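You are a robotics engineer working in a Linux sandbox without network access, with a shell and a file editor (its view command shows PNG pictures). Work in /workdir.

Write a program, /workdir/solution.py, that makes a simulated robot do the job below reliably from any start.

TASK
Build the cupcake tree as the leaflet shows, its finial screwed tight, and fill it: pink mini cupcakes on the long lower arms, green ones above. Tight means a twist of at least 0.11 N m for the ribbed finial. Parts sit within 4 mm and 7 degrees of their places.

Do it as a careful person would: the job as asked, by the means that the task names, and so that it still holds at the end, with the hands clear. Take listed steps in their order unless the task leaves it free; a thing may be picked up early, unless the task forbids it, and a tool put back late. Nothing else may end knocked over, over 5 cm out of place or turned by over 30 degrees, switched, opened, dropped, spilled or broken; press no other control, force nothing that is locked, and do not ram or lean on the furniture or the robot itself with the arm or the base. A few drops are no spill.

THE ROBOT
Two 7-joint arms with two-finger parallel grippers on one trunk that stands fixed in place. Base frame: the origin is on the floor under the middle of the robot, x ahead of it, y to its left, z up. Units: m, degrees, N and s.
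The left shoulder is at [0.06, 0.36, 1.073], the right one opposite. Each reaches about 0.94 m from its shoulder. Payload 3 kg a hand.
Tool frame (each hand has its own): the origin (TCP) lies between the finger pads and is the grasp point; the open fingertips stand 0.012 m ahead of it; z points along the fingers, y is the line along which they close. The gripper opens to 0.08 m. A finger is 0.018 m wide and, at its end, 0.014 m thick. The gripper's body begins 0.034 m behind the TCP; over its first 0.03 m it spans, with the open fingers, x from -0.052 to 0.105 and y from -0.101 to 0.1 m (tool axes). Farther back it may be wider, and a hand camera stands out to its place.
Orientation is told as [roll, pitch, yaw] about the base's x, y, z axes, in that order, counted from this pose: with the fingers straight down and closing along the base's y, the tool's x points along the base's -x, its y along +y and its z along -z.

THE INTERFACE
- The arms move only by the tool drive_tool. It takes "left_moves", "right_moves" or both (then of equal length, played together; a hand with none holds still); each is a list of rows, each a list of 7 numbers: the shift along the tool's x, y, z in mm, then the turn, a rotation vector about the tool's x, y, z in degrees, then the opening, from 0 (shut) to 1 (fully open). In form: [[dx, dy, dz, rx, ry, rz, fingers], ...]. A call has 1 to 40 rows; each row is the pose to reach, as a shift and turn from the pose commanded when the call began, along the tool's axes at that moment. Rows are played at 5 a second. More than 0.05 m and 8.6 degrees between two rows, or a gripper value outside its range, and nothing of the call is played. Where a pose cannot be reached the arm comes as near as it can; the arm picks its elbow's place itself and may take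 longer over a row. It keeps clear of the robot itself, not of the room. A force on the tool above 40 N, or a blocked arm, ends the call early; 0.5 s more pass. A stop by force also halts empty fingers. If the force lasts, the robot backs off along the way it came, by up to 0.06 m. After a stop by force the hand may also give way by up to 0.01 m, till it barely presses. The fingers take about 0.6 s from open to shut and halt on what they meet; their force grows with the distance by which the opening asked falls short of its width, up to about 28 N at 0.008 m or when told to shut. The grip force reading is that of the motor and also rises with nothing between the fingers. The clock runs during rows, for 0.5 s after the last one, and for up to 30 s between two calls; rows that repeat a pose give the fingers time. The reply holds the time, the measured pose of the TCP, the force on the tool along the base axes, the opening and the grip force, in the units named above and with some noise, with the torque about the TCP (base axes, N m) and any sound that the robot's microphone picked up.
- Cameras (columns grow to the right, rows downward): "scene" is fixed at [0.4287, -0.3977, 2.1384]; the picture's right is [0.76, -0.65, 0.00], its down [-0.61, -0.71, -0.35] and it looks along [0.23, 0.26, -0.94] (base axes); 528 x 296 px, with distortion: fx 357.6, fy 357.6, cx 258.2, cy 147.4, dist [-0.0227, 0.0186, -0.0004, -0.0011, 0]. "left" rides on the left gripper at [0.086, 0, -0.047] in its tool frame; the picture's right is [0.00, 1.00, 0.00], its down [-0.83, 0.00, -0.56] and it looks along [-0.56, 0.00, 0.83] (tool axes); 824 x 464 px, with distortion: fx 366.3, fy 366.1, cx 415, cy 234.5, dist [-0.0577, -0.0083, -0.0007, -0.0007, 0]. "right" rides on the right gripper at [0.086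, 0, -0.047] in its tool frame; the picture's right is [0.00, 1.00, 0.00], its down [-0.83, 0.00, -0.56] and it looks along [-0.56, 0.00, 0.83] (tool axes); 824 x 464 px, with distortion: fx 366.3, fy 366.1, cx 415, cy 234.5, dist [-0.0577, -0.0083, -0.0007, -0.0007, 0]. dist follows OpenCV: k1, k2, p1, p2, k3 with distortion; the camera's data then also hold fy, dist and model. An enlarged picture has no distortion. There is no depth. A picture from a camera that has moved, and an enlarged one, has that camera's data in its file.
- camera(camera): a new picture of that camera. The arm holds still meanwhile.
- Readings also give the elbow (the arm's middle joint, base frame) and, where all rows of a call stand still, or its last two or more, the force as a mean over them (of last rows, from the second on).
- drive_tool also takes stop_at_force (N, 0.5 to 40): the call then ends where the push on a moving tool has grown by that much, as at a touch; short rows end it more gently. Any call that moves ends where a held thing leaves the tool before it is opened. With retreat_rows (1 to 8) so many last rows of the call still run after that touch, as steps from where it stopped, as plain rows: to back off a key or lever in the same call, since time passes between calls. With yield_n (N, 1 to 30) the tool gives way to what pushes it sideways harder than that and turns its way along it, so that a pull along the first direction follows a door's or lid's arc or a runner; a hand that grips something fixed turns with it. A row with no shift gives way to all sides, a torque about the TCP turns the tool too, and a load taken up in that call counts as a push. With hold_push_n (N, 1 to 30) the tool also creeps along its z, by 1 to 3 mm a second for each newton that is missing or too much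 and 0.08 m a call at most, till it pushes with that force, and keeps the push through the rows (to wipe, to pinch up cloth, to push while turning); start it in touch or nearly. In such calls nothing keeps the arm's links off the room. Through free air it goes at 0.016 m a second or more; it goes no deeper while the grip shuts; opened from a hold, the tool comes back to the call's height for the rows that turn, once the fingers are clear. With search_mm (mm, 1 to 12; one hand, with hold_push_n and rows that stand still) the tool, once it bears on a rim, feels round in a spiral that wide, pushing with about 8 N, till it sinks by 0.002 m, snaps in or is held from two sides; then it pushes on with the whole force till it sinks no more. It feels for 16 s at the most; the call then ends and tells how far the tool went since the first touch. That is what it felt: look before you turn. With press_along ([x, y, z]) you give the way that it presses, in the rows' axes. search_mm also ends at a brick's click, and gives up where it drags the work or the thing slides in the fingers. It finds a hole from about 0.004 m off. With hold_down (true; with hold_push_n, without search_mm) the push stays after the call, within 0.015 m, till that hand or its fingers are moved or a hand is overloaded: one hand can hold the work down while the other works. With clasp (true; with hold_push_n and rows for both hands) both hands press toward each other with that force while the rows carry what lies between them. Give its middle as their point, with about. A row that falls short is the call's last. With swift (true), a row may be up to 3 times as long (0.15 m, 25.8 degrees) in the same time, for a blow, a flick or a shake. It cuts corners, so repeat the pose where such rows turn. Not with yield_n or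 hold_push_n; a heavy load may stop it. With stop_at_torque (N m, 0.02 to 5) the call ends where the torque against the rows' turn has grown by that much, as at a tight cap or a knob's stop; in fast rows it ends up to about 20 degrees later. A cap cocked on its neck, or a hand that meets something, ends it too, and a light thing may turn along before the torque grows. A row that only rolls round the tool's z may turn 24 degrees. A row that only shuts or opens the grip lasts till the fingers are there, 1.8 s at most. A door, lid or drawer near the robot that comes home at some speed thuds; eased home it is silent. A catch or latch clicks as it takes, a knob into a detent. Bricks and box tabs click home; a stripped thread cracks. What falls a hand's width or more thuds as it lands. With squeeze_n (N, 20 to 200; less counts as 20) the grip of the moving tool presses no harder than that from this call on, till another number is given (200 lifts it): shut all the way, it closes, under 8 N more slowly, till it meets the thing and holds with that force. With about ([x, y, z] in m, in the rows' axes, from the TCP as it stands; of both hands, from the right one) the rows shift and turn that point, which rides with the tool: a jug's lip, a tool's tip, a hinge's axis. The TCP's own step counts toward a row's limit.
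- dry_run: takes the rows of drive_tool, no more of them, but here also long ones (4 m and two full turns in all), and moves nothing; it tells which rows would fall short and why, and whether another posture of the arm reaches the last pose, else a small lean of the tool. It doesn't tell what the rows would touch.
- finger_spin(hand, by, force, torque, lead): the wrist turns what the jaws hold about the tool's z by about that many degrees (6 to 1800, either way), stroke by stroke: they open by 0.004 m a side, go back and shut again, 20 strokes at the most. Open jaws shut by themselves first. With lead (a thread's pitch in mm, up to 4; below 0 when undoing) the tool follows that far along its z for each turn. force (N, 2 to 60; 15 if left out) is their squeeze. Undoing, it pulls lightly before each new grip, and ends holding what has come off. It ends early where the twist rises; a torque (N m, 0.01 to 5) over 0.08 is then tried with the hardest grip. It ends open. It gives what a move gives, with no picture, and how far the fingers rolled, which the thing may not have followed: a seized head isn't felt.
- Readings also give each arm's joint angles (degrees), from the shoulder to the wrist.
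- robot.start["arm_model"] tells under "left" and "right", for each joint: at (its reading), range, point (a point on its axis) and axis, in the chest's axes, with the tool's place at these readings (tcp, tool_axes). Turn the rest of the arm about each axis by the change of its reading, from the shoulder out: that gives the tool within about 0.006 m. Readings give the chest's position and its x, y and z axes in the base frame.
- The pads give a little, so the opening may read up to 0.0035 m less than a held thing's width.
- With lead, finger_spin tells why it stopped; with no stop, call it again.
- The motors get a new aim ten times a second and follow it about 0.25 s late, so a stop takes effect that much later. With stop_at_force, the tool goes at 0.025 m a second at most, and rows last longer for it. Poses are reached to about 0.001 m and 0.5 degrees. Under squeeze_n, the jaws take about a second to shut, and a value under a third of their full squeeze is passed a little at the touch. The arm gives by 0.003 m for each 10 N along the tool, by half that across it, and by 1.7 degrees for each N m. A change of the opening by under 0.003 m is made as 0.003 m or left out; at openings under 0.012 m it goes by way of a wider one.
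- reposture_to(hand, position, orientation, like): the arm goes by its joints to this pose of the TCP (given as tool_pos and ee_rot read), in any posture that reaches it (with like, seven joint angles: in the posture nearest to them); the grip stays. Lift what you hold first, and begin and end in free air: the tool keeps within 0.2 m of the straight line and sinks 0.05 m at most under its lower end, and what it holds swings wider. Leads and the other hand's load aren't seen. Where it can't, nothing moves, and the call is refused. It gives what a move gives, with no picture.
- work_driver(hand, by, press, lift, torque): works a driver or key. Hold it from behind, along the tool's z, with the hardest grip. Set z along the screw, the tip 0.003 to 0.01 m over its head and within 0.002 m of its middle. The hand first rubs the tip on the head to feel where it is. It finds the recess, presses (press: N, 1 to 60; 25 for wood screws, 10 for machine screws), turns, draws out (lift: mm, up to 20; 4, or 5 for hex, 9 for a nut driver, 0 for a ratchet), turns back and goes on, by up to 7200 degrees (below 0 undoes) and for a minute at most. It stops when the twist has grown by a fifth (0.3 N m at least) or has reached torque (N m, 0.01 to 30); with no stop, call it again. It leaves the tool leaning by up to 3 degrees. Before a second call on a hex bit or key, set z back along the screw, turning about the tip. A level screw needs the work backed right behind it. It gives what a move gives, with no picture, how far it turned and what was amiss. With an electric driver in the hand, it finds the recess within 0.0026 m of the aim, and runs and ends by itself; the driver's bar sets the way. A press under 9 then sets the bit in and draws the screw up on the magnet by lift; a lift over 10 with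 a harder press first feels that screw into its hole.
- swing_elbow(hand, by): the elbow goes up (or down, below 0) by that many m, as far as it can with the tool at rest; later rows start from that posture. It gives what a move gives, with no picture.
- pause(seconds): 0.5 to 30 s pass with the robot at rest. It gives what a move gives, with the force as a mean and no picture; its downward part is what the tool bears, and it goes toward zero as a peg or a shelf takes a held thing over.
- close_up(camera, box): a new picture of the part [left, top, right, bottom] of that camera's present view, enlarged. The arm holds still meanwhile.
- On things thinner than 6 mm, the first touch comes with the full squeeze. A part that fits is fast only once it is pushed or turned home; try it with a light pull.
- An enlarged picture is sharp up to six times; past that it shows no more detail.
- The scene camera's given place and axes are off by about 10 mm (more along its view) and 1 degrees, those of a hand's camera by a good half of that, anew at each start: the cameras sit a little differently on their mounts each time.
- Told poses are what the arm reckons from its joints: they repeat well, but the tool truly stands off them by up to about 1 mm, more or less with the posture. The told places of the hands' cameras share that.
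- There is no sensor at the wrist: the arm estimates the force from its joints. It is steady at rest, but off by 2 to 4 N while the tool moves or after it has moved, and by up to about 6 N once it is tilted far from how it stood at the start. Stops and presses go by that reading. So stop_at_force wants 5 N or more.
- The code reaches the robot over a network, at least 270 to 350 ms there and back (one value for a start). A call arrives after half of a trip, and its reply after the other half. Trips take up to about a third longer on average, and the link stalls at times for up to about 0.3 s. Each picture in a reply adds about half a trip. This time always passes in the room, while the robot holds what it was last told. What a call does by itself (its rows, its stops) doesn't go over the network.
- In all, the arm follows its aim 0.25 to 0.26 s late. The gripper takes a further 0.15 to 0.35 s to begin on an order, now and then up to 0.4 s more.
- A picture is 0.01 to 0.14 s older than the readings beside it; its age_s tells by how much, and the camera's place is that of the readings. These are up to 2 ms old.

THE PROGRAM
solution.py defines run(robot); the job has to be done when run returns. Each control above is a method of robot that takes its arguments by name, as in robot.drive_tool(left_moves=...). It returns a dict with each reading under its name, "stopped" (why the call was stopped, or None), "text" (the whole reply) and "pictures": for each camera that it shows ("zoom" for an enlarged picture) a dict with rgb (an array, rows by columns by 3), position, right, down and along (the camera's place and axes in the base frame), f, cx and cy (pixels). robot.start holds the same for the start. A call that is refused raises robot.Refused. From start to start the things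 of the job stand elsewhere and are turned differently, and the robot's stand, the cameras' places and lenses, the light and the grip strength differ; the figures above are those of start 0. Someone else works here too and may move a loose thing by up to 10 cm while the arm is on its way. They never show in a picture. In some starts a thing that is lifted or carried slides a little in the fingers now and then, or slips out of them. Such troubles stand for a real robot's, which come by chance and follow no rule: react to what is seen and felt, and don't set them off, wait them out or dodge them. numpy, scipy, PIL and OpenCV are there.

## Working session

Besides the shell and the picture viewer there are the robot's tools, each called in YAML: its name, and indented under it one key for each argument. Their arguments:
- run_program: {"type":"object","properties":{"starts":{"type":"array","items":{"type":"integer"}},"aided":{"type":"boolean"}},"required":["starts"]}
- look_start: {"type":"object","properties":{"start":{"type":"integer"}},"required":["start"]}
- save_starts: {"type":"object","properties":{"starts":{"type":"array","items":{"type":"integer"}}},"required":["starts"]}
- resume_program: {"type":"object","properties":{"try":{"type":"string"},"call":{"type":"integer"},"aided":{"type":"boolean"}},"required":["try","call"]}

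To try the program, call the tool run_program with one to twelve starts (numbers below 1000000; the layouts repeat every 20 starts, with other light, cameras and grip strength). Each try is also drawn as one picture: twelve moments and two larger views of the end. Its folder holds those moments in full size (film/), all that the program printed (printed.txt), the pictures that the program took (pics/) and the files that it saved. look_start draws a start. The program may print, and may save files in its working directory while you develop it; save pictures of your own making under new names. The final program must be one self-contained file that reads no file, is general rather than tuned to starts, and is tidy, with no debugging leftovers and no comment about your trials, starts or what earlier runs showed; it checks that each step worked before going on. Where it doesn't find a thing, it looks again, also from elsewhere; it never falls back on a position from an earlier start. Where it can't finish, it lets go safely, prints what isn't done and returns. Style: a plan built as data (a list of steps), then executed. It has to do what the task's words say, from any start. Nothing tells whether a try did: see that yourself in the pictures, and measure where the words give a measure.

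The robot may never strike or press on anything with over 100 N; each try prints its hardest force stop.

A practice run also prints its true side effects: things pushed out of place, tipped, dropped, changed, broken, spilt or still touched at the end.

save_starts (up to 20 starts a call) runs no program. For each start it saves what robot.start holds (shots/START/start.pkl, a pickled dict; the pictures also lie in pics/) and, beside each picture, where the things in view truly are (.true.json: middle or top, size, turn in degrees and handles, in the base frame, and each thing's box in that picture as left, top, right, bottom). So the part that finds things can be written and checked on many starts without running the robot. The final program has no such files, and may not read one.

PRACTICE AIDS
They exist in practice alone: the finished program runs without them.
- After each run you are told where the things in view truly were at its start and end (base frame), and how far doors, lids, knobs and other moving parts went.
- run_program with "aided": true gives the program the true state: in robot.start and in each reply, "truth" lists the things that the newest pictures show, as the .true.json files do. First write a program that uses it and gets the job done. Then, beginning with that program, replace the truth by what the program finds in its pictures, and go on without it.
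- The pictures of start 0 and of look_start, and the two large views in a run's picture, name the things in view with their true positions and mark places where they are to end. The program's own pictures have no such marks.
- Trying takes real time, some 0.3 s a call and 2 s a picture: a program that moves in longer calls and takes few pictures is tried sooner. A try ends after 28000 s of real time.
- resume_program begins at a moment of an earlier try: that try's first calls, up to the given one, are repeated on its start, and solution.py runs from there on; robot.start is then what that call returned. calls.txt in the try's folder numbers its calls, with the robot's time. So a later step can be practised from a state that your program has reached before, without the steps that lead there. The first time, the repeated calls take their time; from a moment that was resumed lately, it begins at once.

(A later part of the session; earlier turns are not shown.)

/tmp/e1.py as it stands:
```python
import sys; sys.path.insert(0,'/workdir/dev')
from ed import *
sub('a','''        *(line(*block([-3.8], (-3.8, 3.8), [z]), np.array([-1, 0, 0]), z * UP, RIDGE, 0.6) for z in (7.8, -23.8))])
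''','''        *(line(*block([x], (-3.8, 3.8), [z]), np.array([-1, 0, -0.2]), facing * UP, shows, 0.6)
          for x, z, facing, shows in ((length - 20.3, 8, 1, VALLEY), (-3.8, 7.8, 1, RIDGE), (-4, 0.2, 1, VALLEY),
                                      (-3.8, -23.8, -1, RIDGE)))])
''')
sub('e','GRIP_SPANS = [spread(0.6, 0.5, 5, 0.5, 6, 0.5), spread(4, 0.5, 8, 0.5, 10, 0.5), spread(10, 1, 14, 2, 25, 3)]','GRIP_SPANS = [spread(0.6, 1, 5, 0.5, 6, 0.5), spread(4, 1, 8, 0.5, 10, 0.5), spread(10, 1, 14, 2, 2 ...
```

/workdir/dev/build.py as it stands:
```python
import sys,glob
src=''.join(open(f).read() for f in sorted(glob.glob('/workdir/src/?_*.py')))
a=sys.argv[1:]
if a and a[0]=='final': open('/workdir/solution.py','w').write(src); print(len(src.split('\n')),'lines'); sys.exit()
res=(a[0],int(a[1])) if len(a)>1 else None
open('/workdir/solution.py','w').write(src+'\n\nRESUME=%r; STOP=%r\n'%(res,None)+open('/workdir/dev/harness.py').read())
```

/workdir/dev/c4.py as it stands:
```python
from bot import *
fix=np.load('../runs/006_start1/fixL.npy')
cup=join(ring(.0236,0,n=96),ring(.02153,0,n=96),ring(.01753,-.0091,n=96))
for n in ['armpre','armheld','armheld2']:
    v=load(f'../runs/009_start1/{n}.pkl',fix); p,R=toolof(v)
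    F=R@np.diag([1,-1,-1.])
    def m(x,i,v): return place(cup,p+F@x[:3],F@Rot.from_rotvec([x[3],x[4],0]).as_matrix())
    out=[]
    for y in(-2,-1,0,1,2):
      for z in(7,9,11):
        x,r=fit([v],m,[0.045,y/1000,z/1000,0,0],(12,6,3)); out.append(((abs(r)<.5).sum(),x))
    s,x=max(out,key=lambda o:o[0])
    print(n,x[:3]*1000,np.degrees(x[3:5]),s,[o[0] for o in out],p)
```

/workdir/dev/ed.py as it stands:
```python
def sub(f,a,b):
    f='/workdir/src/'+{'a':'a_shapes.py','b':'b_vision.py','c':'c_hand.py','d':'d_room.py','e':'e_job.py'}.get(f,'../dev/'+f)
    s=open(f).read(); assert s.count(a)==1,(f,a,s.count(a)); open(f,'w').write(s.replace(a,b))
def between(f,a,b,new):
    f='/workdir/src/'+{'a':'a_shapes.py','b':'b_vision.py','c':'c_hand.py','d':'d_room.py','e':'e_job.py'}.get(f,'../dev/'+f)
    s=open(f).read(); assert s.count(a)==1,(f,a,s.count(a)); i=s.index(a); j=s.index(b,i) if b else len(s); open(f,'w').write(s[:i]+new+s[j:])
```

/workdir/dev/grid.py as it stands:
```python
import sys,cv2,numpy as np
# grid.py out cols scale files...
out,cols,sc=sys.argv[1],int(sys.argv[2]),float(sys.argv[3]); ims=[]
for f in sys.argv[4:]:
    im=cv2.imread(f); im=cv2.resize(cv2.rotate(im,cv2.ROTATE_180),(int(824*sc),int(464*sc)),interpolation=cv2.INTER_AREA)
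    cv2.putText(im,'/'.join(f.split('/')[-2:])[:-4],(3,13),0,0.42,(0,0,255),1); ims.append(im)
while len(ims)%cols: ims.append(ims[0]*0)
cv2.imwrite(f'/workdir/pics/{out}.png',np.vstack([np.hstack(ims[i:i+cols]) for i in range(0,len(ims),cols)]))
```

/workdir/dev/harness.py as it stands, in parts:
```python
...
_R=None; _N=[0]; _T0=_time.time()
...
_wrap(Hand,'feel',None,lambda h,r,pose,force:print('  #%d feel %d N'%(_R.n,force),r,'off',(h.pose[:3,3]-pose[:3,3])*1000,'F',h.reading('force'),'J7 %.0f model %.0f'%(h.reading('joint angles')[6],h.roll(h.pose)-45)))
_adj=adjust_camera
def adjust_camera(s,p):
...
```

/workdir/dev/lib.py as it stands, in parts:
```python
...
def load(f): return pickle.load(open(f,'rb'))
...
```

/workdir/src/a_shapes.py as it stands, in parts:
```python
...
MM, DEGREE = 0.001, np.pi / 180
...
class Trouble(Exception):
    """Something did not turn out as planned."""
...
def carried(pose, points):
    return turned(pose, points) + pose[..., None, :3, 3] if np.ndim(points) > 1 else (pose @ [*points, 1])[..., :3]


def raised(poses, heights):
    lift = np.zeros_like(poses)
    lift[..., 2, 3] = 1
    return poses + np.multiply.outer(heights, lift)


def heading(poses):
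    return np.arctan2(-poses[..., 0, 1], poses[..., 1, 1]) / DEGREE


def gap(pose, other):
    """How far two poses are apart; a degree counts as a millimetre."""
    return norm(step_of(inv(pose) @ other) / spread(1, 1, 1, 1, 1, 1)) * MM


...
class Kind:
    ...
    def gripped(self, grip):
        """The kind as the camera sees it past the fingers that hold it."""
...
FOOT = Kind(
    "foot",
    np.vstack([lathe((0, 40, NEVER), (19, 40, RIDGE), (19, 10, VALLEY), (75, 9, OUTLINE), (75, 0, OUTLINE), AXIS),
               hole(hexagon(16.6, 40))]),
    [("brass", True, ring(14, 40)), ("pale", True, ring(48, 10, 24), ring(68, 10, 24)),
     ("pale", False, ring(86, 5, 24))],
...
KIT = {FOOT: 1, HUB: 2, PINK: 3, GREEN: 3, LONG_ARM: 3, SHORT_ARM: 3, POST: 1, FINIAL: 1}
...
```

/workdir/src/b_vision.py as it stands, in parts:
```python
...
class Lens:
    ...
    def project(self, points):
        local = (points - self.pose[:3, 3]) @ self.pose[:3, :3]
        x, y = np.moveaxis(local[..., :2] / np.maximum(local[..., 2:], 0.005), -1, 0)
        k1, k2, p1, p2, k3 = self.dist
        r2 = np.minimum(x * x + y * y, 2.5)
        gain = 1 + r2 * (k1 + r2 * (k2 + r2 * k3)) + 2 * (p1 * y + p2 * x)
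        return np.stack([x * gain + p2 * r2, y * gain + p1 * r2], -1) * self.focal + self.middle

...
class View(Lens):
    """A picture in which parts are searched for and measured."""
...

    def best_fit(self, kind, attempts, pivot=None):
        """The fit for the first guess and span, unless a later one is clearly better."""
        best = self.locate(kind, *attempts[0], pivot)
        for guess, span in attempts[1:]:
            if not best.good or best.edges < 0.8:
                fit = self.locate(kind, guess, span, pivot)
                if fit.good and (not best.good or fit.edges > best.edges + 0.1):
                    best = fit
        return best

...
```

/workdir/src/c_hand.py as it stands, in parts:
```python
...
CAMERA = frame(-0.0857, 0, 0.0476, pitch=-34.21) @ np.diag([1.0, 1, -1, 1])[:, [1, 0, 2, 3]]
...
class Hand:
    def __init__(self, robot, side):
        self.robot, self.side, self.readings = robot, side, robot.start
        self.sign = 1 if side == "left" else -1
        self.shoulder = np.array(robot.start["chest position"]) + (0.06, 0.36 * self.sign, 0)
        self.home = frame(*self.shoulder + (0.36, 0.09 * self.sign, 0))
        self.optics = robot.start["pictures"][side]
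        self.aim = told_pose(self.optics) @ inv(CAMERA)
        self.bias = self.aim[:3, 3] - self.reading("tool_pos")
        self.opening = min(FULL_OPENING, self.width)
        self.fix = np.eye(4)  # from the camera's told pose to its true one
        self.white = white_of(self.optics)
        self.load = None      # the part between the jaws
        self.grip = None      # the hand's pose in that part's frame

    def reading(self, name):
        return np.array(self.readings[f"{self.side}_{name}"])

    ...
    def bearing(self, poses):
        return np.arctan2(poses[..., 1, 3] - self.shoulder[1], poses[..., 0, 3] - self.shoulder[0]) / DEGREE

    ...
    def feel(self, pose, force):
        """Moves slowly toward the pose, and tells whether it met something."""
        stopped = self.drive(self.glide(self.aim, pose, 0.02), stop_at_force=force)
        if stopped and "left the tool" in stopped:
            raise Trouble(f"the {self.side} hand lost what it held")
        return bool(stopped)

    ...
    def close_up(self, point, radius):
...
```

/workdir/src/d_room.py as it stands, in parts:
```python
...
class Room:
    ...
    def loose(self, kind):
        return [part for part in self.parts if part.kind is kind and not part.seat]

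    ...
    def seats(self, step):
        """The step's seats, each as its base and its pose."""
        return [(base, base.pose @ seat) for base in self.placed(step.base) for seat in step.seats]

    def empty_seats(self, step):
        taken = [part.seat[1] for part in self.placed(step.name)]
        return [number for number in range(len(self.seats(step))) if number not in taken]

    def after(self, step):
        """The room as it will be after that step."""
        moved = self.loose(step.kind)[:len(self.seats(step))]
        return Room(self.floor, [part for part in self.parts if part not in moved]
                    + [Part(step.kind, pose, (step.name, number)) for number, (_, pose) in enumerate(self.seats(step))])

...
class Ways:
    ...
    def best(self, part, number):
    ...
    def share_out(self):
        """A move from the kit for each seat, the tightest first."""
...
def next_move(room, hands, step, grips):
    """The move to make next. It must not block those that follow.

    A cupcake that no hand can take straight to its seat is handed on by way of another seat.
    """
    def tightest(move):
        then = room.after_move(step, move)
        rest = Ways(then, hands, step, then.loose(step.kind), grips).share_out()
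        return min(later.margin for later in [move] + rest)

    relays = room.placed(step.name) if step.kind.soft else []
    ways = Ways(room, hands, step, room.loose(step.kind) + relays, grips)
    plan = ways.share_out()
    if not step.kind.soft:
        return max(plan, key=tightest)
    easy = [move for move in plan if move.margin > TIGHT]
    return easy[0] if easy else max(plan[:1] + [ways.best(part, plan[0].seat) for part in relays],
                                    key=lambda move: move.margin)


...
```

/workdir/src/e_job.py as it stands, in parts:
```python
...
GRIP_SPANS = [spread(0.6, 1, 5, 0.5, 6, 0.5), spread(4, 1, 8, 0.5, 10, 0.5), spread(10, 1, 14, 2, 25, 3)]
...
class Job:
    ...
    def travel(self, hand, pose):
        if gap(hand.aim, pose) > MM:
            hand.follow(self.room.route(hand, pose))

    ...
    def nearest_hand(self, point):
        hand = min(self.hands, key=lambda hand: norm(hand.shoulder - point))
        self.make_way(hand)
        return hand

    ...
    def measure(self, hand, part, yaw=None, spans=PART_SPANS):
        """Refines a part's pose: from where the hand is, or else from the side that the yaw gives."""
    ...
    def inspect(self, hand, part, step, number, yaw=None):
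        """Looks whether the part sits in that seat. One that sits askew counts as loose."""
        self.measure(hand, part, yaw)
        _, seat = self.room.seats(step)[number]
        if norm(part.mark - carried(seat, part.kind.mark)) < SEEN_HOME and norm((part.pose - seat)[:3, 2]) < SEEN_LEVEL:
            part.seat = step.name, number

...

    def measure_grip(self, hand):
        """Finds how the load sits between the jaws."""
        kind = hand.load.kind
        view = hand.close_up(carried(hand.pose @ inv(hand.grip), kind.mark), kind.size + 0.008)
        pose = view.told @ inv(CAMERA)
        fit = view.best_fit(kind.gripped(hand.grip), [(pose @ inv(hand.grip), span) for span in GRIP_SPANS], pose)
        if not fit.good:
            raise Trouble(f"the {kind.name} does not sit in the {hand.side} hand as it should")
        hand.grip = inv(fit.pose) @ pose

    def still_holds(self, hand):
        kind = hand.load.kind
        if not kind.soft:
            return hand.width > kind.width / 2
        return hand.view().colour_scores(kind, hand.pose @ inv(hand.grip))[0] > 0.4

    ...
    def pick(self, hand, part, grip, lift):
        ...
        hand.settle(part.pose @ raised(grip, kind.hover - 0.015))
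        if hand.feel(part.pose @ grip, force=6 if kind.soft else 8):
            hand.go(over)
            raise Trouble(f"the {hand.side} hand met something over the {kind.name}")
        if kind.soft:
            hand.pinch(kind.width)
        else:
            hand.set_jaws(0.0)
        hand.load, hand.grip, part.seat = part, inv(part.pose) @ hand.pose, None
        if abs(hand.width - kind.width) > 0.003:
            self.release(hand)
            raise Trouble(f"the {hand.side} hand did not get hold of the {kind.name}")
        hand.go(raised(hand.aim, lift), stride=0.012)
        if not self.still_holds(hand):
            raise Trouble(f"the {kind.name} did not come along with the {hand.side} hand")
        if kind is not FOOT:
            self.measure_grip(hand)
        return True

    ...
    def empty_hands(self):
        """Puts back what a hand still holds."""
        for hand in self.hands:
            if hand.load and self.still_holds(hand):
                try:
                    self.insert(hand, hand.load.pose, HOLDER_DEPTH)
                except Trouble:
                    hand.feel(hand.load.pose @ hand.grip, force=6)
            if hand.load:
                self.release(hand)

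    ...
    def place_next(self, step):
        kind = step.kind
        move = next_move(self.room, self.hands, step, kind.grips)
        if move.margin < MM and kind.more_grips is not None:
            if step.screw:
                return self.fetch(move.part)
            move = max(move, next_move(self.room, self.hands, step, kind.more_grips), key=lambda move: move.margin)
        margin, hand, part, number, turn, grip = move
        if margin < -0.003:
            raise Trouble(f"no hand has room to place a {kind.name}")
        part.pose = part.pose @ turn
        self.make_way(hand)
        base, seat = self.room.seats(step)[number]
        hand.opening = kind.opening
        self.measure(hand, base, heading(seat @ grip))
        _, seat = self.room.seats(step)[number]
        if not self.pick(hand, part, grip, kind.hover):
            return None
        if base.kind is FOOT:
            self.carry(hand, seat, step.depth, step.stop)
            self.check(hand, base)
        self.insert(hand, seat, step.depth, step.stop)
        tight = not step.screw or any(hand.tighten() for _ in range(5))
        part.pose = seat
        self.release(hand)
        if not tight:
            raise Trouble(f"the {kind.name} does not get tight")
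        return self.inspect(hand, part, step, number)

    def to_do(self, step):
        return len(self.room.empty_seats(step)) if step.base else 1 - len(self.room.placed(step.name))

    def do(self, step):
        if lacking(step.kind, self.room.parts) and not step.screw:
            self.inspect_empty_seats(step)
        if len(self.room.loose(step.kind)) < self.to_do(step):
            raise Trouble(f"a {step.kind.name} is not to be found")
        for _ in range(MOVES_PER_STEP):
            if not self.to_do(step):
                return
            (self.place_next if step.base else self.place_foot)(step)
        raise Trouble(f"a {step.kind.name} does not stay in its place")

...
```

```bash
cd /workdir; python3 - <<'E'
import glob,re
rows=[]
for f in sorted(glob.glob('runs/0*/log.txt')):
    L=open(f).read().split('\n'); last=None
    for l in L:
        if l.startswith('  pick'): last=l
        if l.startswith('  holds') and last and 'cupcake' in last:
            m=re.match(r'  holds w ([\d.]+) f ([\d.]+)',l); z=float(last.split('[')[1].split(']')[0].split()[2])
            rows.append((f.split('/')[1],float(m[1]),float(m[2]),z))
import numpy as np
w=np.array([r[1:] for r in rows]); print(len(w))
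for name,m in (('mat',w[:,2]<800),('tree',w[:,2]>800)):
    print(name,m.sum(),np.percentile(w[m,0],[0,5,25,50,75,95,100]),np.percentile(w[m,1],[0,5,25,50,75,95,100]))
E
grep -h "left the tool" runs/0*/log.txt | cut -c1-120 | head -30; grep -l "left the tool" runs/0*/log.txt | wc -l
```

```text
122
mat 107 [0.0398  0.04093 0.0422  0.0426  0.0428  0.043   0.0431 ] [0.   0.2  0.45 0.8  1.05 1.5  2.  ]
tree 15 [0.0409  0.04118 0.0422  0.0423  0.0427  0.0429  0.0429 ] [0.1  0.31 0.5  0.9  1.15 1.59 1.8 ]
  #244 drive_tool F [-1.5, 0.2, -0.3] w 0.034 stopped in row 2 (right hand): the held thing left the tool; the commanded
  #263 drive_tool F [-0.9, 0.8, 0.5] w 0.0331 stopped in row 2 (right hand): the held thing left the tool; the commanded
  #281 drive_tool F [1.3, -0.7, 0.3] w 0.0409 stopped in row 3 (left hand): the held thing left the tool; the commanded 
  #300 drive_tool F [-1.1, -0.1, 0.3] w 0.04 stopped in row 2 (right hand): the held thing left the tool; the commanded 
  #319 drive_tool F [-0.5, -0.8, 2.0] w 0.0398 stopped in row 1 (right hand): the held thing left the tool; the commande
  #338 drive_tool F [0.3, -1.5, 1.9] w 0.041 stopped in row 3 (right hand): the held thing left the tool; the commanded 
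  #354 drive_tool F [-0.4, -1.1, 2.2] w 0.0403 stopped in row 3 (right hand): the held thing left the tool; the commande
  #244 drive_tool F [-1.1, 0.3, 0.9] w 0.0409 stopped in row 3 (right hand): the held thing left the tool; the commanded
  #332 drive_tool F [-0.1, 0.3, 0.0] w 0.0404 stopped in row 3 (right hand): the held thing left the tool; the commanded
  #350 drive_tool F [-1.0, 0.3, -0.5] w 0.0408 stopped in row 3 (right hand): the held thing left the tool; the commande
  #247 drive_tool F [2.1, 0.0, -1.5] w 0.043 stopped in row 1 (right hand): the held thing left the tool; the commanded 
  #268 drive_tool F [1.9, 0.4, -2.2] w 0.0422 stopped in row 1 (right hand): the held thing left the tool; the commanded
  #288 drive_tool F [-1.1, -1.3, 0.2] w 0.0422 stopped in row 1 (left hand): the held thing left the tool; the commanded
  #368 drive_tool F [-0.7, 0.4, -0.2] w 0.0422 stopped in row 1 (right hand): the held thing left the tool; the commande
  #269 drive_tool F [1.0, -1.0, 0.2] w 0.043 stopped in row 1 (right hand): the held thing left the tool; the commanded 
  #289 drive_tool F [1.2, 0.6, 0.2] w 0.0425 stopped in row 1 (right hand): the held thing left the tool; the commanded 
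  #307 drive_tool F [-0.5, -0.7, 0.0] w 0.0425 stopped in row 1 (left hand): the held thing left the tool; the commanded
  #359 drive_tool F [0.0, 0.9, 1.4] w 0.0425 stopped in row 1 (right hand): the held thing left the tool; the commanded 
  #381 drive_tool F [0.5, 0.9, 1.2] w 0.043 stopped in row 1 (right hand): the held thing left the tool; the commanded p
  #256 drive_tool F [1.5, -1.6, 0.7] w 0.0426 stopped in row 1 (right hand): the held thing left the tool; the commanded
  #317 drive_tool F [1.8, 0.1, 0.6] w 0.0422 stopped in row 1 (right hand): the held thing left the tool; the commanded 
  #354 drive_tool F [-0.1, 0.8, 0.6] w 0.0426 stopped in row 1 (right hand): the held thing left the tool; the commanded
  #388 drive_tool F [2.1, 0.1, 0.3] w 0.0426 stopped in row 1 (right hand): the held thing left the tool; the commanded 
  #249 drive_tool F [-1.3, 0.4, 1.7] w 0.043 stopped in row 1 (right hand): the held thing left the tool; the commanded 
  #289 drive_tool F [-0.2, 0.1, -0.4] w 0.0423 stopped in row 1 (left hand): the held thing left the tool; the commanded
  #309 drive_tool F [0.2, 0.6, 0.9] w 0.0423 stopped in row 1 (right hand): the held thing left the tool; the commanded 
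  #331 drive_tool F [-0.2, -0.4, 1.5] w 0.0425 stopped in row 1 (right hand): the held thing left the tool; the commande
  #350 drive_tool F [0.8, -1.0, 0.3] w 0.0428 stopped in row 1 (right hand): the held thing left the tool; the commanded
  #143 drive_tool F [-0.7, 0.0, -0.9] w 0.0 stopped in row 5 (left hand): the held thing left the tool; the commanded po
Setback: the left hand did not get where it should: stopped in row 5 (left hand): the held thing left the tool; the comm
21
```

```bash
cd /workdir; ls runs/024_start17/film runs/024_start17/pics | head -30; cat runs/024_start17/printed.txt | head; ls runs/024_start17/pics | wc -l; ls dev
```

```text
runs/024_start17/film:
00_0s.png
01_43s.png
02_70s.png
03_129s.png
04_161s.png
05_205s.png
06_254s.png
07_318s.png
08_397s.png
09_550s.png
10_758s.png
11_931s.png

runs/024_start17/pics:
000_left.json
000_left.png
000_right.json
000_right.png
000_scene.json
000_scene.png
002_left.json
002_left.png
004_right.json
004_right.png
008_zoom.json
008_zoom.png
011_zoom.json
011_zoom.png
013_zoom.json
Setback: the left hand did not get where it should: stopped in row 5 (left hand): the held thing left the tool; the commanded pose is now the measured one
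Setback: the right hand did not get where it should: stopped in row 5 (right hand): the held thing left the tool; the commanded pose is now the measured one
Setback: the left hand did not get hold of the pink cupcake
Setback: a long arm is not where it should be
Setback: a long arm is not where it should be
Setback: a long arm is not where it should be
Setback: a long arm is not where it should be
Not done: pink cupcakes, green cupcakes
calls 393 time 930.8 cpu 102 wall 1785
266
__pycache__
base.py
bot.py
build.py
c1.py
c2.py
c3.py
c4.py
col.py
drop.py
e1.py
ed.py
geo.py
grid.py
harness.py
lib.py
mont.py
t1.py
t10.py
t11.py
t12.py
t13.py
t14.py
t15.py
t16.py
t17.py
t18.py
t19.py
t2.py
t20.py
t3.py
t4.py
t5.py
t6.py
t7.py
t8.py
t9.py
vis.py
```

```bash
cd /workdir; cat dev/t20.py; cat dev/lib.py; grep -n "short arm held\|pick.*short\|Setback" runs/024_start5/log.txt | cut -c1-170 | head -50
```

```text
from lib import *
import collections
KINDS={k.name:k for k in KIT}; g=np.random.default_rng(1); R=collections.defaultdict(list)
pat=sys.argv[1]
for f in sorted(glob.glob('../runs/02[0-4]_start*/*_%s.pkl'%pat))[::int(sys.argv[2])]:
    d=load(f)
    if d['pivot'] is None or d['span'][0]>.001 or ('024_start5/2' in f and '210' not in f) or '022_start' in f and int(f.split('/')[-1][:3])>180 or '020_start18' in f or '023_start17/19' in f: continue
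    k=KINDS[d['kind']]; v=View(d['pic'],d['fix'],d['white']); H=d['pivot']; G=inv(d['guess'])@H
    side='peg' if abs(heading(G))<20 and k.tilts else 'cup'
    def run(P):
        fit=v.best_fit(k.gripped(inv(P)@H),[(P,s) for s in GRIP_SPANS],H); return fit
    f0=run(d['guess']); tip=np.array([0,0,-.02 if k.tilts else 0])
    e=carried(inv(H),carried(f0.pose,tip))-carried(inv(H),carried(d['guess'],tip))
    out='%s %s e%.2f d %s |'%(f[8:-4],side,f0.edges,(e*1000).round(1))
    for dz,p in((3,0),(2,5),(8,12),(12,30)):
        s=g.choice((-1,1)); P=H@frame(g.normal(0,.0003),0,s*dz*MM,0,s*p*(1 if k.tilts else .3))@inv(H)@f0.pose
        ft=run(P); er=norm(carried(ft.pose,tip)-carried(f0.pose,tip))*1000
        out+=' %.1f(%.2f)%s'%(er,ft.edges,'' if ft.good else 'B'); R[side,dz].append(er if ft.good else -1)
    print(out)
for k,v in sorted(R.items()): v=np.array(v); print(k,len(v),'bad',(v<0).sum(),'>1.5',(v>1.5).sum(),'>4',(v>4).sum())
import sys,glob,pickle,time
def source(parts='abcdef'):
    return ''.join(open(f).read() for f in sorted(glob.glob('/workdir/src/?_*.py')) if f.split('/')[-1][0] in parts)
exec(compile(source('abcdef'),'solution','exec'))
np.set_printoptions(precision=2,suppress=True,linewidth=170)
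def overlay(v,kind,pose,im=None,edges=None):
    im=np.clip(v.image,0,255).astype(np.uint8).copy() if im is None else im
    e=kind.edges[kind.edges[:,2]>=kind.sunk-1e-6] if edges is None else edges
    e=v.showing(e,pose); px,ac=v.trace(e,pose); t,ok=v.nearest_edges(px,ac,3)
    tol=max(1.0,0.25*MM*v.scale(carried(pose,kind.mark)))
    for p,q,o in zip(px,t,ok):
        if abs(p).max()<2000: cv2.circle(im,(int(p[0]*16),int(p[1]*16)),18,(0,255,0) if o>0.3 and norm(p-q)<tol else (255,0,0),-1,cv2.LINE_AA,4)
    return im
def kit():
    P=[Part(FOOT,frame(.795,-.05,.75,0)),Part(POST,frame(.855,-.21,.754,30)),Part(HUB,frame(.655,-.19,.75,30)),Part(HUB,frame(.743,-.19,.75,30)),Part(FINIAL,frame(.8,-.31,.75))]
    for y in(-.272,-.347,-.422): P+=[Part(PINK,frame(.655,y,.75)),Part(GREEN,frame(.73,y,.75))]
    for y in(.052,.16,.268): P+=[Part(SHORT_ARM,frame(.655,y,.78)),Part(LONG_ARM,frame(.655,y+.054,.78))]
    return P
def load(f): return pickle.load(open(f,'rb'))
def classes(v):
    C=dict(mat=(60,80,140),pale=(255,255,255),pink=(255,0,255),green=(0,255,0),wood=(120,70,30),paper=(255,0,0),brass=(255,220,0))
    im=np.zeros(v.image.shape,np.uint8)
    for k,m in v.masks.items(): im[m]=C[k]
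    return im
def picture(f):
    import json
    p=json.load(open(f[:-4]+'.json')); p['rgb']=cv2.imread(f)[...,::-1].copy(); return p
148:  pick right short arm [654.14  52.8  781.37] yaw -1 lean -10
151:  #210 short arm held e0.73 c0.90 moved [-0.  -0.4  0.  -0.   0.   0.1] err [-0.36  0.78 -0.25] yaw 0.0 (true tilt 0) 
152:  #210 short arm held e0.66 c0.90 moved [-0.7 -0.3  0.7 -0.1 -0.5  0.1] err [-0.97  0.83  0.51] yaw 0.0 (true tilt 0) 
153:  #210 short arm held e0.93 c1.00 moved [ 3.9 -0.2 -4.1 -0.1  3.6  0.8] err [ 3.07  1.14 -4.88] yaw 0.7 (true tilt 0) 
155:  #212 short arm held e0.69 c1.00 moved [ 0.2 -0.   0.7  0.1  6.4 -0. ] err [ 1.4   1.34 -4.46] yaw 0.6 (true tilt 1) 
156:  #212 short arm held e0.69 c1.00 moved [ 1.8  0.  -0.5 -0.1  6.   0. ] err [ 3.29  1.83 -5.05] yaw 0.6 (true tilt 1) 
157:  #212 short arm held e0.79 c1.00 moved [  8.9   0.1 -12.   -0.3  24.4  -0.1] err [  4.76   2.22 -20.71] yaw 0.5 (true tilt 1) 
163:  #218 short arm held e0.28 c0.47 moved [0.  0.1 2.1 0.1 9.3 0.4] err [  6.72   2.91 -18.59] yaw 1.1 (true tilt 19) BAD
164:  #218 short arm held e0.56 c0.52 moved [ -0.9   0.2 -13.3   0.1  -0.9   0.1] err [ 19.67   6.31 -24.63] yaw 0.8 (true tilt 19) 
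165:  #218 short arm held e0.76 c0.52 moved [ -1.1  -0.7 -13.2   0.6  -1.    0.7] err [ 19.63   5.85 -24.66] yaw 1.5 (true tilt 19) 
171:  #224 short arm held e0.61 c0.52 moved [-0.1  0.8  0.2  0.6  0.   0.3] err [ 18.88   6.63 -25.41] yaw 2.3 (true tilt 19) 
172:  #224 short arm held e0.58 c0.52 moved [-2.6  0.8  2.1  0.5  0.   0.2] err [ 15.88   5.84 -25.41] yaw 2.1 (true tilt 19) 
173:  #224 short arm held e0.71 c0.43 moved [-0.9  0.6  0.8  0.8  0.   0.6] err [ 17.89   6.5  -25.41] yaw 2.6 (true tilt 19) BAD
178:  #229 short arm held e0.65 c0.43 moved [-0.1 -0.1  0.1  0.1  0.   0.2] err [ 18.17   7.52 -24.98] yaw 2.2 (true tilt 18) BAD
179:  #229 short arm held e0.66 c0.43 moved [-1.3 -0.1  1.   0.1  0.   0.1] err [ 16.76   7.03 -24.97] yaw 2.1 (true tilt 18) BAD
180:  #229 short arm held e0.67 c0.43 moved [-8.1 -0.6  6.2  0.3  0.   0.3] err [  8.58   4.48 -24.93] yaw 2.4 (true tilt 18) BAD
181:Setback: the short arm does not sit in the right hand as it should
188:Setback: no hand has room to place a short arm
191:Setback: no hand has room to place a short arm
194:Setback: no hand has room to place a short arm
197:Setback: no hand has room to place a short arm
```

```bash
cd /workdir; python3 dev/grid.py g1 2 1 runs/024_start5/210_short.jpg runs/024_start5/210_shortxx.jpg runs/024_start5/212_short.jpg runs/024_start5/212_shortxx.jpg; cd dev; time python3 t20.py short 1 2>&1 | grep -v " cup " | cut -c1-120
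```

```text
022_start17/176_short peg e0.95 d [-0.5  0.4 -0. ] | 0.0(0.81) 0.1(0.88) 1.5(0.78) 18.4(0.54)
024_start17/207_short peg e0.91 d [ 0.4  0.2 -1.1] | 0.1(0.93) 0.1(0.95) 14.0(0.71) 24.9(0.76)
024_start17/209_short peg e0.80 d [-0.9 -0.   1.1] | 0.7(0.99) 2.3(0.60) 3.2(0.68) 23.5(0.86)
024_start18/203_short peg e0.89 d [ 0.6  0.4 -0.9] | 0.1(0.89) 0.1(0.92) 2.0(0.77) 14.4(0.63)
024_start18/205_short peg e0.96 d [-1.1 -0.   1.3] | 0.0(0.98) 0.2(0.96) 0.0(0.98) 3.4(0.65)
024_start3/190_short peg e0.92 d [ 0.5 -0.  -0.6] | 0.0(0.92) 0.1(0.92) 0.1(0.89) 24.3(0.56)
024_start3/192_short peg e0.87 d [-1.  -0.1  1.3] | 0.1(0.74) 0.4(0.78) 0.2(0.78) 28.1(0.49)
024_start5/210_short peg e0.92 d [ 2.4 -0.6 -3.4] | 1.0(0.46)B 2.9(0.80) 13.1(0.36) 24.2(0.78)
024_start7/183_short peg e0.86 d [ 0.5  0.4 -1.2] | 0.0(0.92) 1.6(0.80) 1.5(0.82) 2.2(0.54)
024_start7/185_short peg e0.68 d [-0.2  0.8  0.3] | 1.4(0.72) 1.6(0.65) 1.4(0.69) 39.1(0.71)
024_start9/186_short peg e0.92 d [ 0.3  0.3 -0.8] | 0.1(0.83) 0.2(0.85) 0.1(0.87) 28.5(0.46)
024_start9/188_short peg e0.95 d [-0.1 -0.1  0.1] | 1.4(0.95) 1.7(0.92) 1.6(0.93) 28.8(0.56)
('cup', 2) 22 bad 0 >1.5 0 >4 0
('cup', 3) 22 bad 0 >1.5 0 >4 0
('cup', 8) 22 bad 0 >1.5 0 >4 0
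('cup', 12) 22 bad 6 >1.5 4 >4 3
('peg', 2) 12 bad 0 >1.5 5 >4 0
('peg', 3) 12 bad 1 >1.5 0 >4 0
('peg', 8) 12 bad 0 >1.5 7 >4 2
('peg', 12) 12 bad 0 >1.5 12 >4 10
real	0m39.139s
user	0m38.556s
sys	0m0.672s
```

View /workdir/pics/g1.png

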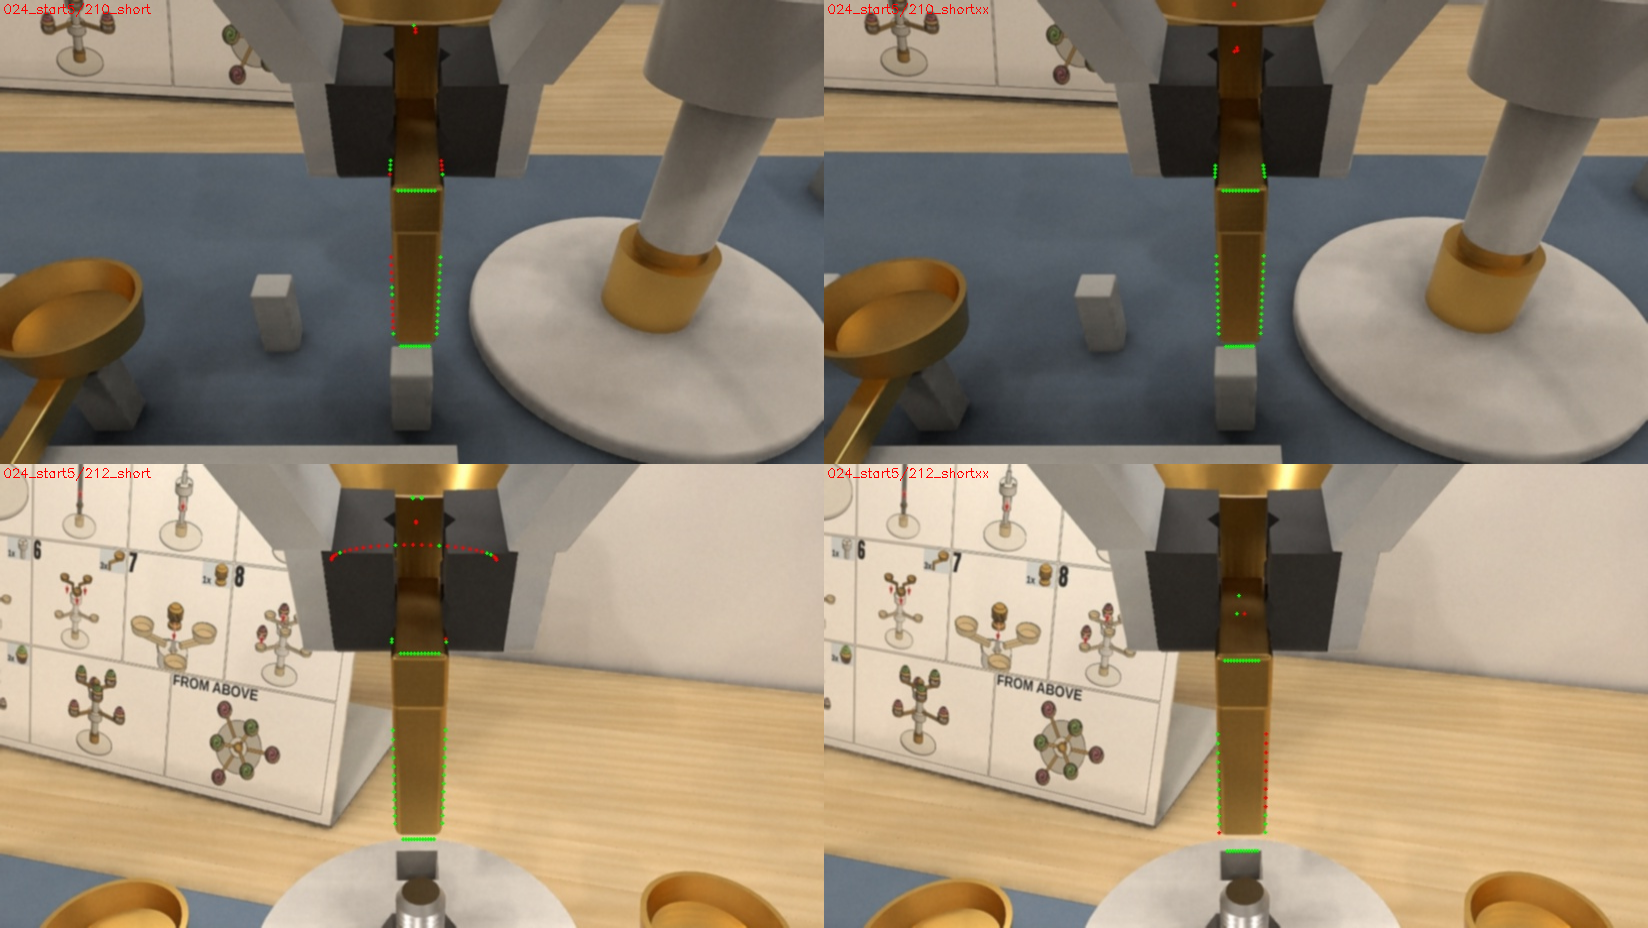

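```bash
cd /workdir/dev; cat > t21.py <<'E'
from lib import *
KINDS={k.name:k for k in KIT}
for f in sorted(glob.glob('../runs/02[0-4]_start*/*_short.pkl')):
    d=load(f)
    if d['pivot'] is None or d['span'][0]>.001 or ('024_start5/2' in f and '210' not in f) or '022_start' in f and int(f.split('/')[-1][:3])>180 or '020_start18' in f or '023_start17/19' in f: continue
    k=KINDS[d['kind']]; v=View(d['pic'],d['fix'],d['white']); H=d['pivot']; G=inv(d['guess'])@H
    if abs(heading(G))>20: continue
    P=d['guess']; out=[]
    for z in (4,-4,-10,-16,-21):
        pts=np.array([(-3.9,y,z) for y in np.arange(-6,6.01,.05)])*MM
        px=v.project(carried(P,pts)).astype(np.float32)
        prof=cv2.remap(v.image,px[None],None,cv2.INTER_LINEAR)[0]; s=norm(prof[4:]-prof[:-4],axis=1); y=pts[2:-2,1]*1000
        l=y[(y<-2.8)&(y>-5.2)][s[(y<-2.8)&(y>-5.2)].argmax()]; r=y[(y>2.8)&(y<5.2)][s[(y>2.8)&(y<5.2)].argmax()]
        out.append(r-l)
    pts=np.array([(-3.9,0,z) for z in np.arange(-27,12,.05)])*MM
    px=v.project(carried(P,pts)).astype(np.float32); prof=cv2.remap(v.image,px[None],None,cv2.INTER_LINEAR)[0]; s=norm(prof[4:]-prof[:-4],axis=1); z=pts[2:-2,2]*1000
    pk=[z[i] for i in range(3,len(s)-3) if s[i]==s[max(0,i-10):i+10].max() and s[i]>3]
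    print(f[8:-4],np.array(out),np.array(pk).round(1))
E
python3 t21.py
```

```text
022_start17/176_short [8.   7.95 8.65 8.1  8.05] [-25.9 -24.1  -0.    7.7  11.6]
024_start17/207_short [8.   7.85 7.85 7.9  7.7 ] [-24.2  -0.8  -0.2   6.7   7.5   9.2  10.9]
024_start17/209_short [8.05 8.4  8.65 8.   8.1 ] [-25.9 -23.9   0.8   7.9   8.7]
024_start18/203_short [7.9  7.9  7.75 7.7  7.65] [-23.9  -0.3   0.2   7.1   8.1   9.4]
024_start18/205_short [7.8  7.9  8.   7.95 7.95] [-24.9 -23.7   0.4   1.    7.9   8.9]
024_start3/190_short [7.95 7.85 7.85 7.85 7.95] [-25.4 -23.6   0.4   7.3   8.4  10.1]
024_start3/192_short [8.   8.05 8.1  8.1  8.05] [-25.7 -23.9   0.8   7.9   8.9]
024_start5/210_short [7.85 7.65 7.65 7.7  7.75] [-23.6 -22.6   0.5   1.    7.9  10.9]
024_start7/183_short [7.9  7.8  7.75 7.75 7.7 ] [-26.5 -23.9  -0.7  -0.1   6.8   7.9]
024_start7/185_short [7.95 7.9  8.35 9.75 8.1 ] [-23.6   0.4   0.9   8.    9.1]
024_start9/186_short [7.85 8.   7.85 7.7  7.8 ] [-24.1  -0.4   7.1]
024_start9/188_short [8.   7.95 7.95 8.   8.05] [-23.8   0.8   7.9   8.8]
```

```bash
cd /workdir/dev; cp -r ../src ../old/src_024; python3 - <<'E'
from ed import *
sub('b','''    def best_fit(self, kind, attempts, pivot=None):
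        """The fit for the first guess and span, unless a later one is clearly better."""''','''    def best_fit(self, kind, attempts, pivot=None, lead=0.1):
        """The fit for the first guess and span, unless a later one is better by the lead."""''')
sub('b','fit.edges > best.edges + 0.1):','fit.edges > best.edges + lead):')
between('e','    def measure_grip(self, hand):','    def still_holds','''    def measure_grip(self, hand, least_slide=0.0):
        """Finds how the load sits between the jaws."""
        kind = hand.load.kind
        view = hand.close_up(carried(hand.pose @ inv(hand.grip), kind.mark), kind.size + 0.008)
        pose = view.told @ inv(CAMERA)
        attempts = [(pose @ inv(hand.grip), span) for span in GRIP_SPANS]
        fit = view.best_fit(kind.gripped(hand.grip), attempts, pose, lead=0.25)
        if not fit.good:
            raise Trouble(f"the {kind.name} does not sit in the {hand.side} hand as it should")
        if gap(pose, fit.pose @ hand.grip) > least_slide:
            hand.grip = inv(fit.pose) @ pose

''')
sub('e','''        if kind is not FOOT:
            self.measure_grip(hand)''','''        if kind is not FOOT:
            self.measure_grip(hand, least_slide=0.005)''')
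sub('c','''        self.grip = None      # the hand's pose in that part's frame
''','''        self.grip = None      # the hand's pose in that part's frame
        self.source = None    # the hand's pose when it took the part
''')
sub('e','''        hand.load, hand.grip, part.seat = part, inv(part.pose) @ hand.pose, None
''','''        hand.load, hand.grip, hand.source, part.seat = part, inv(part.pose) @ hand.pose, hand.pose, None
''')
sub('e','''                except Trouble:
                    hand.feel(hand.load.pose @ hand.grip, force=6)
''','''                except Trouble:
                    self.travel(hand, raised(hand.source, hand.load.kind.hover))
                    hand.feel(hand.source, force=6)
''')
# seats that hold a loose part
sub('d','''    def after(self, step):''','''    def perched(self, step):
        """The loose parts that lie on the step's empty seats, each with the seat's number."""
        return [(part, number) for part in self.loose(step.kind) for number in self.empty_seats(step)
                if norm(part.mark - carried(self.seats(step)[number][1], step.kind.mark)) < 0.025]

    def after(self, step):''')
sub('d','''    plan = ways.share_out()
    if not step.kind.soft:''','''    if room.perched(step):
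        return ways.best(*room.perched(step)[0])
    plan = ways.share_out()
    if not step.kind.soft:''')
sub('e','''        self.measure(hand, base, heading(seat @ grip))
        _, seat = self.room.seats(step)[number]
''','''        if not self.room.perched(step):
            self.measure(hand, base, heading(seat @ grip))
            _, seat = self.room.seats(step)[number]
''')
sub('e','''        if len(self.room.loose(step.kind)) < self.to_do(step):''','''        for part, number in [] if step.screw else self.room.perched(step):
            hand = self.nearest_hand(part.mark)
            self.inspect(hand, part, step, number, hand.bearing(part.pose))
        if len(self.room.loose(step.kind)) < self.to_do(step):''')
sub('harness.py','_adj=adjust_camera','''_pinch=Hand.pinch; _sj=Hand.set_jaws
def _pn(h,width):
    rec=[]
    def sj(s,w,rows=3): w0=s.width; _sj(s,w,rows); rec.append('%.1f>%.1f:%.1f(%.1f)%s'%(w0*1e3,w*1e3,s.width*1e3,s.reading('gripper_force'),'S' if s.readings['stopped'] else ''))
    Hand.set_jaws=sj
    try: _pinch(h,width)
    finally: Hand.set_jaws=_sj
    print('  #%d pinch'%_R.n,*rec)
Hand.pinch=_pn
_adj=adjust_camera''')
E
cd ..; ls runs/024_start17/*.pk | tail -8; python3 dev/build.py 024_start17 342; head -c 600 runs/024_start17/calls.txt
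```

```text
runs/024_start17/state359.pk
runs/024_start17/state368.pk
runs/024_start17/state37.pk
runs/024_start17/state377.pk
runs/024_start17/state386.pk
runs/024_start17/state53.pk
runs/024_start17/state73.pk
runs/024_start17/state94.pk
1 1.5 s drive_tool
2 1.9 s camera
3 4.2 s drive_tool
4 4.6 s camera
5 23.9 s drive_tool
6 25.6 s drive_tool
7 26.0 s close_up
8 29.1 s drive_tool
9 29.5 s close_up
10 32.7 s drive_tool
11 33.0 s close_up
12 36.2 s drive_tool
13 36.6 s close_up
14 39.8 s drive_tool
15 40.1 s close_up
16 43.2 s drive_tool
17 43.6 s close_up
18 49.2 s drive_tool
19 50.5 s drive_tool
20 53.1 s drive_tool
21 53.5 s close_up
22 55.6 s drive_tool
23 56.0 s close_up
24 59.0 s drive_tool
25 59.4 s close_up
26 62.6 s drive_tool
27 63.0 s close_up
28 66.1 s drive_tool
29 66.4 s close_up
30 69.6 s drive_tool
31 70.0 s clo
```

resume_program:
  try: "024_start17"
  call: 342
  aided: true

```text
start 17: the program ran to its end; ended at 1061 s after 131 calls; force stops 0; side effects: none; picture: runs/025_start17/film.png
truly, at the start (base frame, m): cupcake tree foot middle [0.795, -0.05, 0.77], turned -60.0 degrees; six-sided post middle [0.855, -0.21, 0.858], turned -90.0 degrees; arm hub middle [0.655, -0.19, 0.79], turned -90.0 degrees; long cup arm middle [0.71, 0.322, 0.778], turned 0.0 degrees; pink mini cupcake middle [0.655, -0.272, 0.774], turned -90.0 degrees; long cup arm middle [0.71, 0.214, 0.778], turned 0.0 degrees; pink mini cupcake middle [0.655, -0.347, 0.774], turned -90.0 degrees; long cup arm middle [0.71, 0.106, 0.778], turned 0.0 degrees; pink mini cupcake middle [0.655, -0.422, 0.774], turned -90.0 degrees; arm hub middle [0.743, -0.19, 0.79], turned -90.0 degrees; short cup arm middle [0.69, 0.268, 0.778], turned 0.0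 degrees; green mini cupcake middle [0.73, -0.272, 0.774], turned -90.0 degrees; short cup arm middle [0.69, 0.16, 0.778], turned 0.0 degrees; green mini cupcake middle [0.73, -0.347, 0.774], turned -90.0 degrees; short cup arm middle [0.69, 0.052, 0.778], turned 0.0 degrees; green mini cupcake middle [0.73, -0.422, 0.774], turned -90.0 degrees
truly, at the end (base frame, m): cupcake tree foot middle [0.751, -0.05, 0.77], turned -45.0 degrees; six-sided post middle [0.751, -0.05, 0.866], turned -106.0 degrees; arm hub middle [0.751, -0.05, 0.836], turned -47.0 degrees; long cup arm middle [0.677, -0.068, 0.873], turned -167.0 degrees; pink mini cupcake middle [0.828, -0.131, 0.91], turned -82.0 degrees; long cup arm middle [0.772, 0.023, 0.873], turned 73.0 degrees; pink mini cupcake middle [0.642, -0.076, 0.911], turned -67.0 degrees; long cup arm middle [0.803, -0.105, 0.873], turned -47.0 degrees; pink mini cupcake middle [0.783, 0.058, 0.911], turned -156.0 degrees; arm hub middle [0.751, -0.05, 0.916], turned -107.0 degrees; short cup arm middle [0.712, -0.01, 0.954], turned 133.0 degrees; green mini cupcake middle [0.731, -0.119, 0.991], turned -77.0 degrees; short cup arm middle [0.735, -0.104, 0.954], turned -107.0 degrees; green mini cupcake middle [0.701, 0.002, 0.991], turned -65.0 degrees; short cup arm middle [0.805, -0.037, 0.954], turned 13.0 degrees; green mini cupcake middle [0.821, -0.033, 0.991], turned -61.0 degrees
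Setback: the left hand did not get hold of the pink cupcake
calls 473 time 1060.6 cpu 23 wall 1861
```

```bash
cd /workdir; grep -v " e0\.\| e1\." runs/025_start17/log.txt | cut -c1-190 | head -40; grep pinch runs/025_start17/log.txt
```

```text
== pink cupcakes call 342 t 0
  #345 truth new: [('cupcake tree foot', [0.751, -0.05, 0.77], -45.0, 0), ('pink mini cupcake', [0.655, -0.347, 0.774], -90.0, 0), ('green mini cupcake', [0.73, -0.272, 0.774], -90.0, 0), ('
  pick left pink cupcake [641.19 -76.08 885.95] yaw 3 lean 0
  #350 feel 6 N False off [-0.49  0.66  0.25] F [-2.3  0.2  2.4] J7 17 model 40
  #352 drive_tool F [-2.3, 0.0, 2.4] w 0.0354 stopped in row 1 (left hand): the held thing left the tool; the commanded pose is now the measured one
  #352 pinch 55.9>45.3:44.9(0.3) 44.9>42.6:35.4(8.0)S
Setback: the left hand did not get hold of the pink cupcake
  survey floor 0.7497 17 [('pin', 642, -76, 886, 173), ('pin', 654, -349, 749, -125), ('gre', 727, -422, 751, -180), ('gre', 728, -347, 751, -157), ('gre', 731, -274, 749, 2)]
== pink cupcakes call 360 t 868
  pick left pink cupcake [641.78 -75.4  885.44] yaw 0 lean 0
  #371 feel 6 N False off [-0.05  1.18 -0.43] F [-0.7  0.3  2. ] J7 14 model 37
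  #373 pinch 55.9>45.3:45.1(0.1) 45.1>42.8:42.1(0.8)
  holds w 0.0421 f 0.4 J [-104.  -55.  120.   77.   47.   74.   15.]
  #382 feel 6 N False off [0.07 1.04 0.42] F [-1.   0.4  0.8] J7 -84 model -69
== pink cupcakes call 384 t 909
  pick right pink cupcake [ 654.29 -349.15  748.77] yaw 5 lean 0
  #394 feel 6 N False off [-0.07  0.09  0.13] F [-0.9  1.3  2.9] J7 -3 model -4
  #396 drive_tool F [-0.4, 0.9, 2.5] w 0.0423 stopped in row 1 (right hand): the held thing left the tool; the commanded pose is now the measured one
  #396 pinch 55.9>45.3:45.1(0.0) 45.1>42.8:42.3(0.9)S
  holds w 0.0421 f 0.8 J [ -0.  29.   2. 117.  -1.  34.  -3.]
  #405 feel 6 N False off [-0.25  0.1   0.16] F [-0.8  0.1  2. ] J7 3 model -2
== green cupcakes call 407 t 948
  pick right green cupcake [ 727.14 -421.52  750.89] yaw 175 lean 15
  #416 feel 6 N False off [-0.12  0.27  0.13] F [-0.5  0.6  0.4] J7 -160 model -181
  #418 drive_tool F [-0.1, 0.2, 0.6] w 0.0426 stopped in row 1 (right hand): the held thing left the tool; the commanded pose is now the measured one
  #418 pinch 56.1>45.3:45.3(0.2) 45.3>43.0:42.6(0.0)S
  holds w 0.0426 f 1.1 J [ -26.   38.   20.  109.  -28.   22. -162.]
  #426 feel 6 N False off [0.5  0.03 0.4 ] F [-0.4 -0.8  3.2] J7 -171 model -181
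== green cupcakes call 428 t 986
  pick right green cupcake [ 727.83 -346.64  750.5 ] yaw 48 lean 0
  #436 feel 6 N False off [-0.   -0.18  0.38] F [-0.6 -0.6  1.7] J7 -43 model -47
  #438 drive_tool F [-1.0, -0.2, 1.9] w 0.0428 stopped in row 1 (right hand): the held thing left the tool; the commanded pose is now the measured one
  #438 pinch 56.6>45.3:45.5(0.1) 45.5>43.2:42.8(0.2)S
  holds w 0.0428 f 0.6 J [ -4.  39.   6.  99.  -5.  42. -43.]
  #446 feel 6 N False off [-0.22 -0.04 -0.34] F [ 0.  -0.2  2.1] J7 -36 model -43
== green cupcakes call 448 t 1022
  pick right green cupcake [ 730.96 -273.66  749.08] yaw 52 lean 0
  #458 feel 6 N False off [-0.34 -0.13 -0.06] F [-1.6  0.5  2.2] J7 -38 model -44
  #460 drive_tool F [-1.9, -0.4, 2.2] w 0.043 stopped in row 1 (right hand): the held thing left the tool; the commanded pose is now the measured one
  #460 pinch 55.7>45.3:45.8(0.0) 45.8>43.5:43.0(0.4)S
  #352 pinch 55.9>45.3:44.9(0.3) 44.9>42.6:35.4(8.0)S
  #373 pinch 55.9>45.3:45.1(0.1) 45.1>42.8:42.1(0.8)
  #396 pinch 55.9>45.3:45.1(0.0) 45.1>42.8:42.3(0.9)S
  #418 pinch 56.1>45.3:45.3(0.2) 45.3>43.0:42.6(0.0)S
  #438 pinch 56.6>45.3:45.5(0.1) 45.5>43.2:42.8(0.2)S
  #460 pinch 55.7>45.3:45.8(0.0) 45.8>43.5:43.0(0.4)S
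```

```bash
cd /workdir; ls runs | tr '\n' ' '; for f in dev/c1.py dev/c2.py dev/c3.py dev/c4.py dev/e1.py; do echo "== $f"; wc -l $f; grep -n -i "cake\|pinch\|soft" $f | head -8; done; grep -l -i "pinch" runs/00*/solution.py runs/01[0-2]*/solution.py | head -20
```

```text
002_start1 003_start0 004_start1 005_start1 006_start0 006_start1 007_start1 008_start1 009_start1 010_start1 011_start1 012_start2 012_start3 012_start4 012_start5 012_start6 012_start7 012_start8 012_start9 013_start2 014_start2 015_start10 015_start11 015_start12 015_start13 016_start10 016_start2 017_start10 018_start10 018_start14 019_start10 019_start14 020_start11 020_start13 020_start15 020_start16 020_start17 020_start18 020_start19 020_start20 020_start21 020_start22 021_start1 021_start2 021_start3 021_start4 022_start17 022_start18 023_start17 024_start17 024_start18 024_start3 024_start5 024_start7 024_start9 025_start17 == dev/c1.py
24 dev/c1.py
== dev/c2.py
32 dev/c2.py
27:for n,q in dict(rimL=(1063,748),rimR=(1354,748),botL=(1112,878),botR=(1305,878),cakeL=(1074,745),cakeR=(1343,745),frL=(1099,680),frR=(1333,680),top=(1190,578)).items(): print(n,side(v,px(v,*q,1,1),ax))
== dev/c3.py
34 dev/c3.py
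== dev/c4.py
13 dev/c4.py
== dev/e1.py
24 dev/e1.py
```

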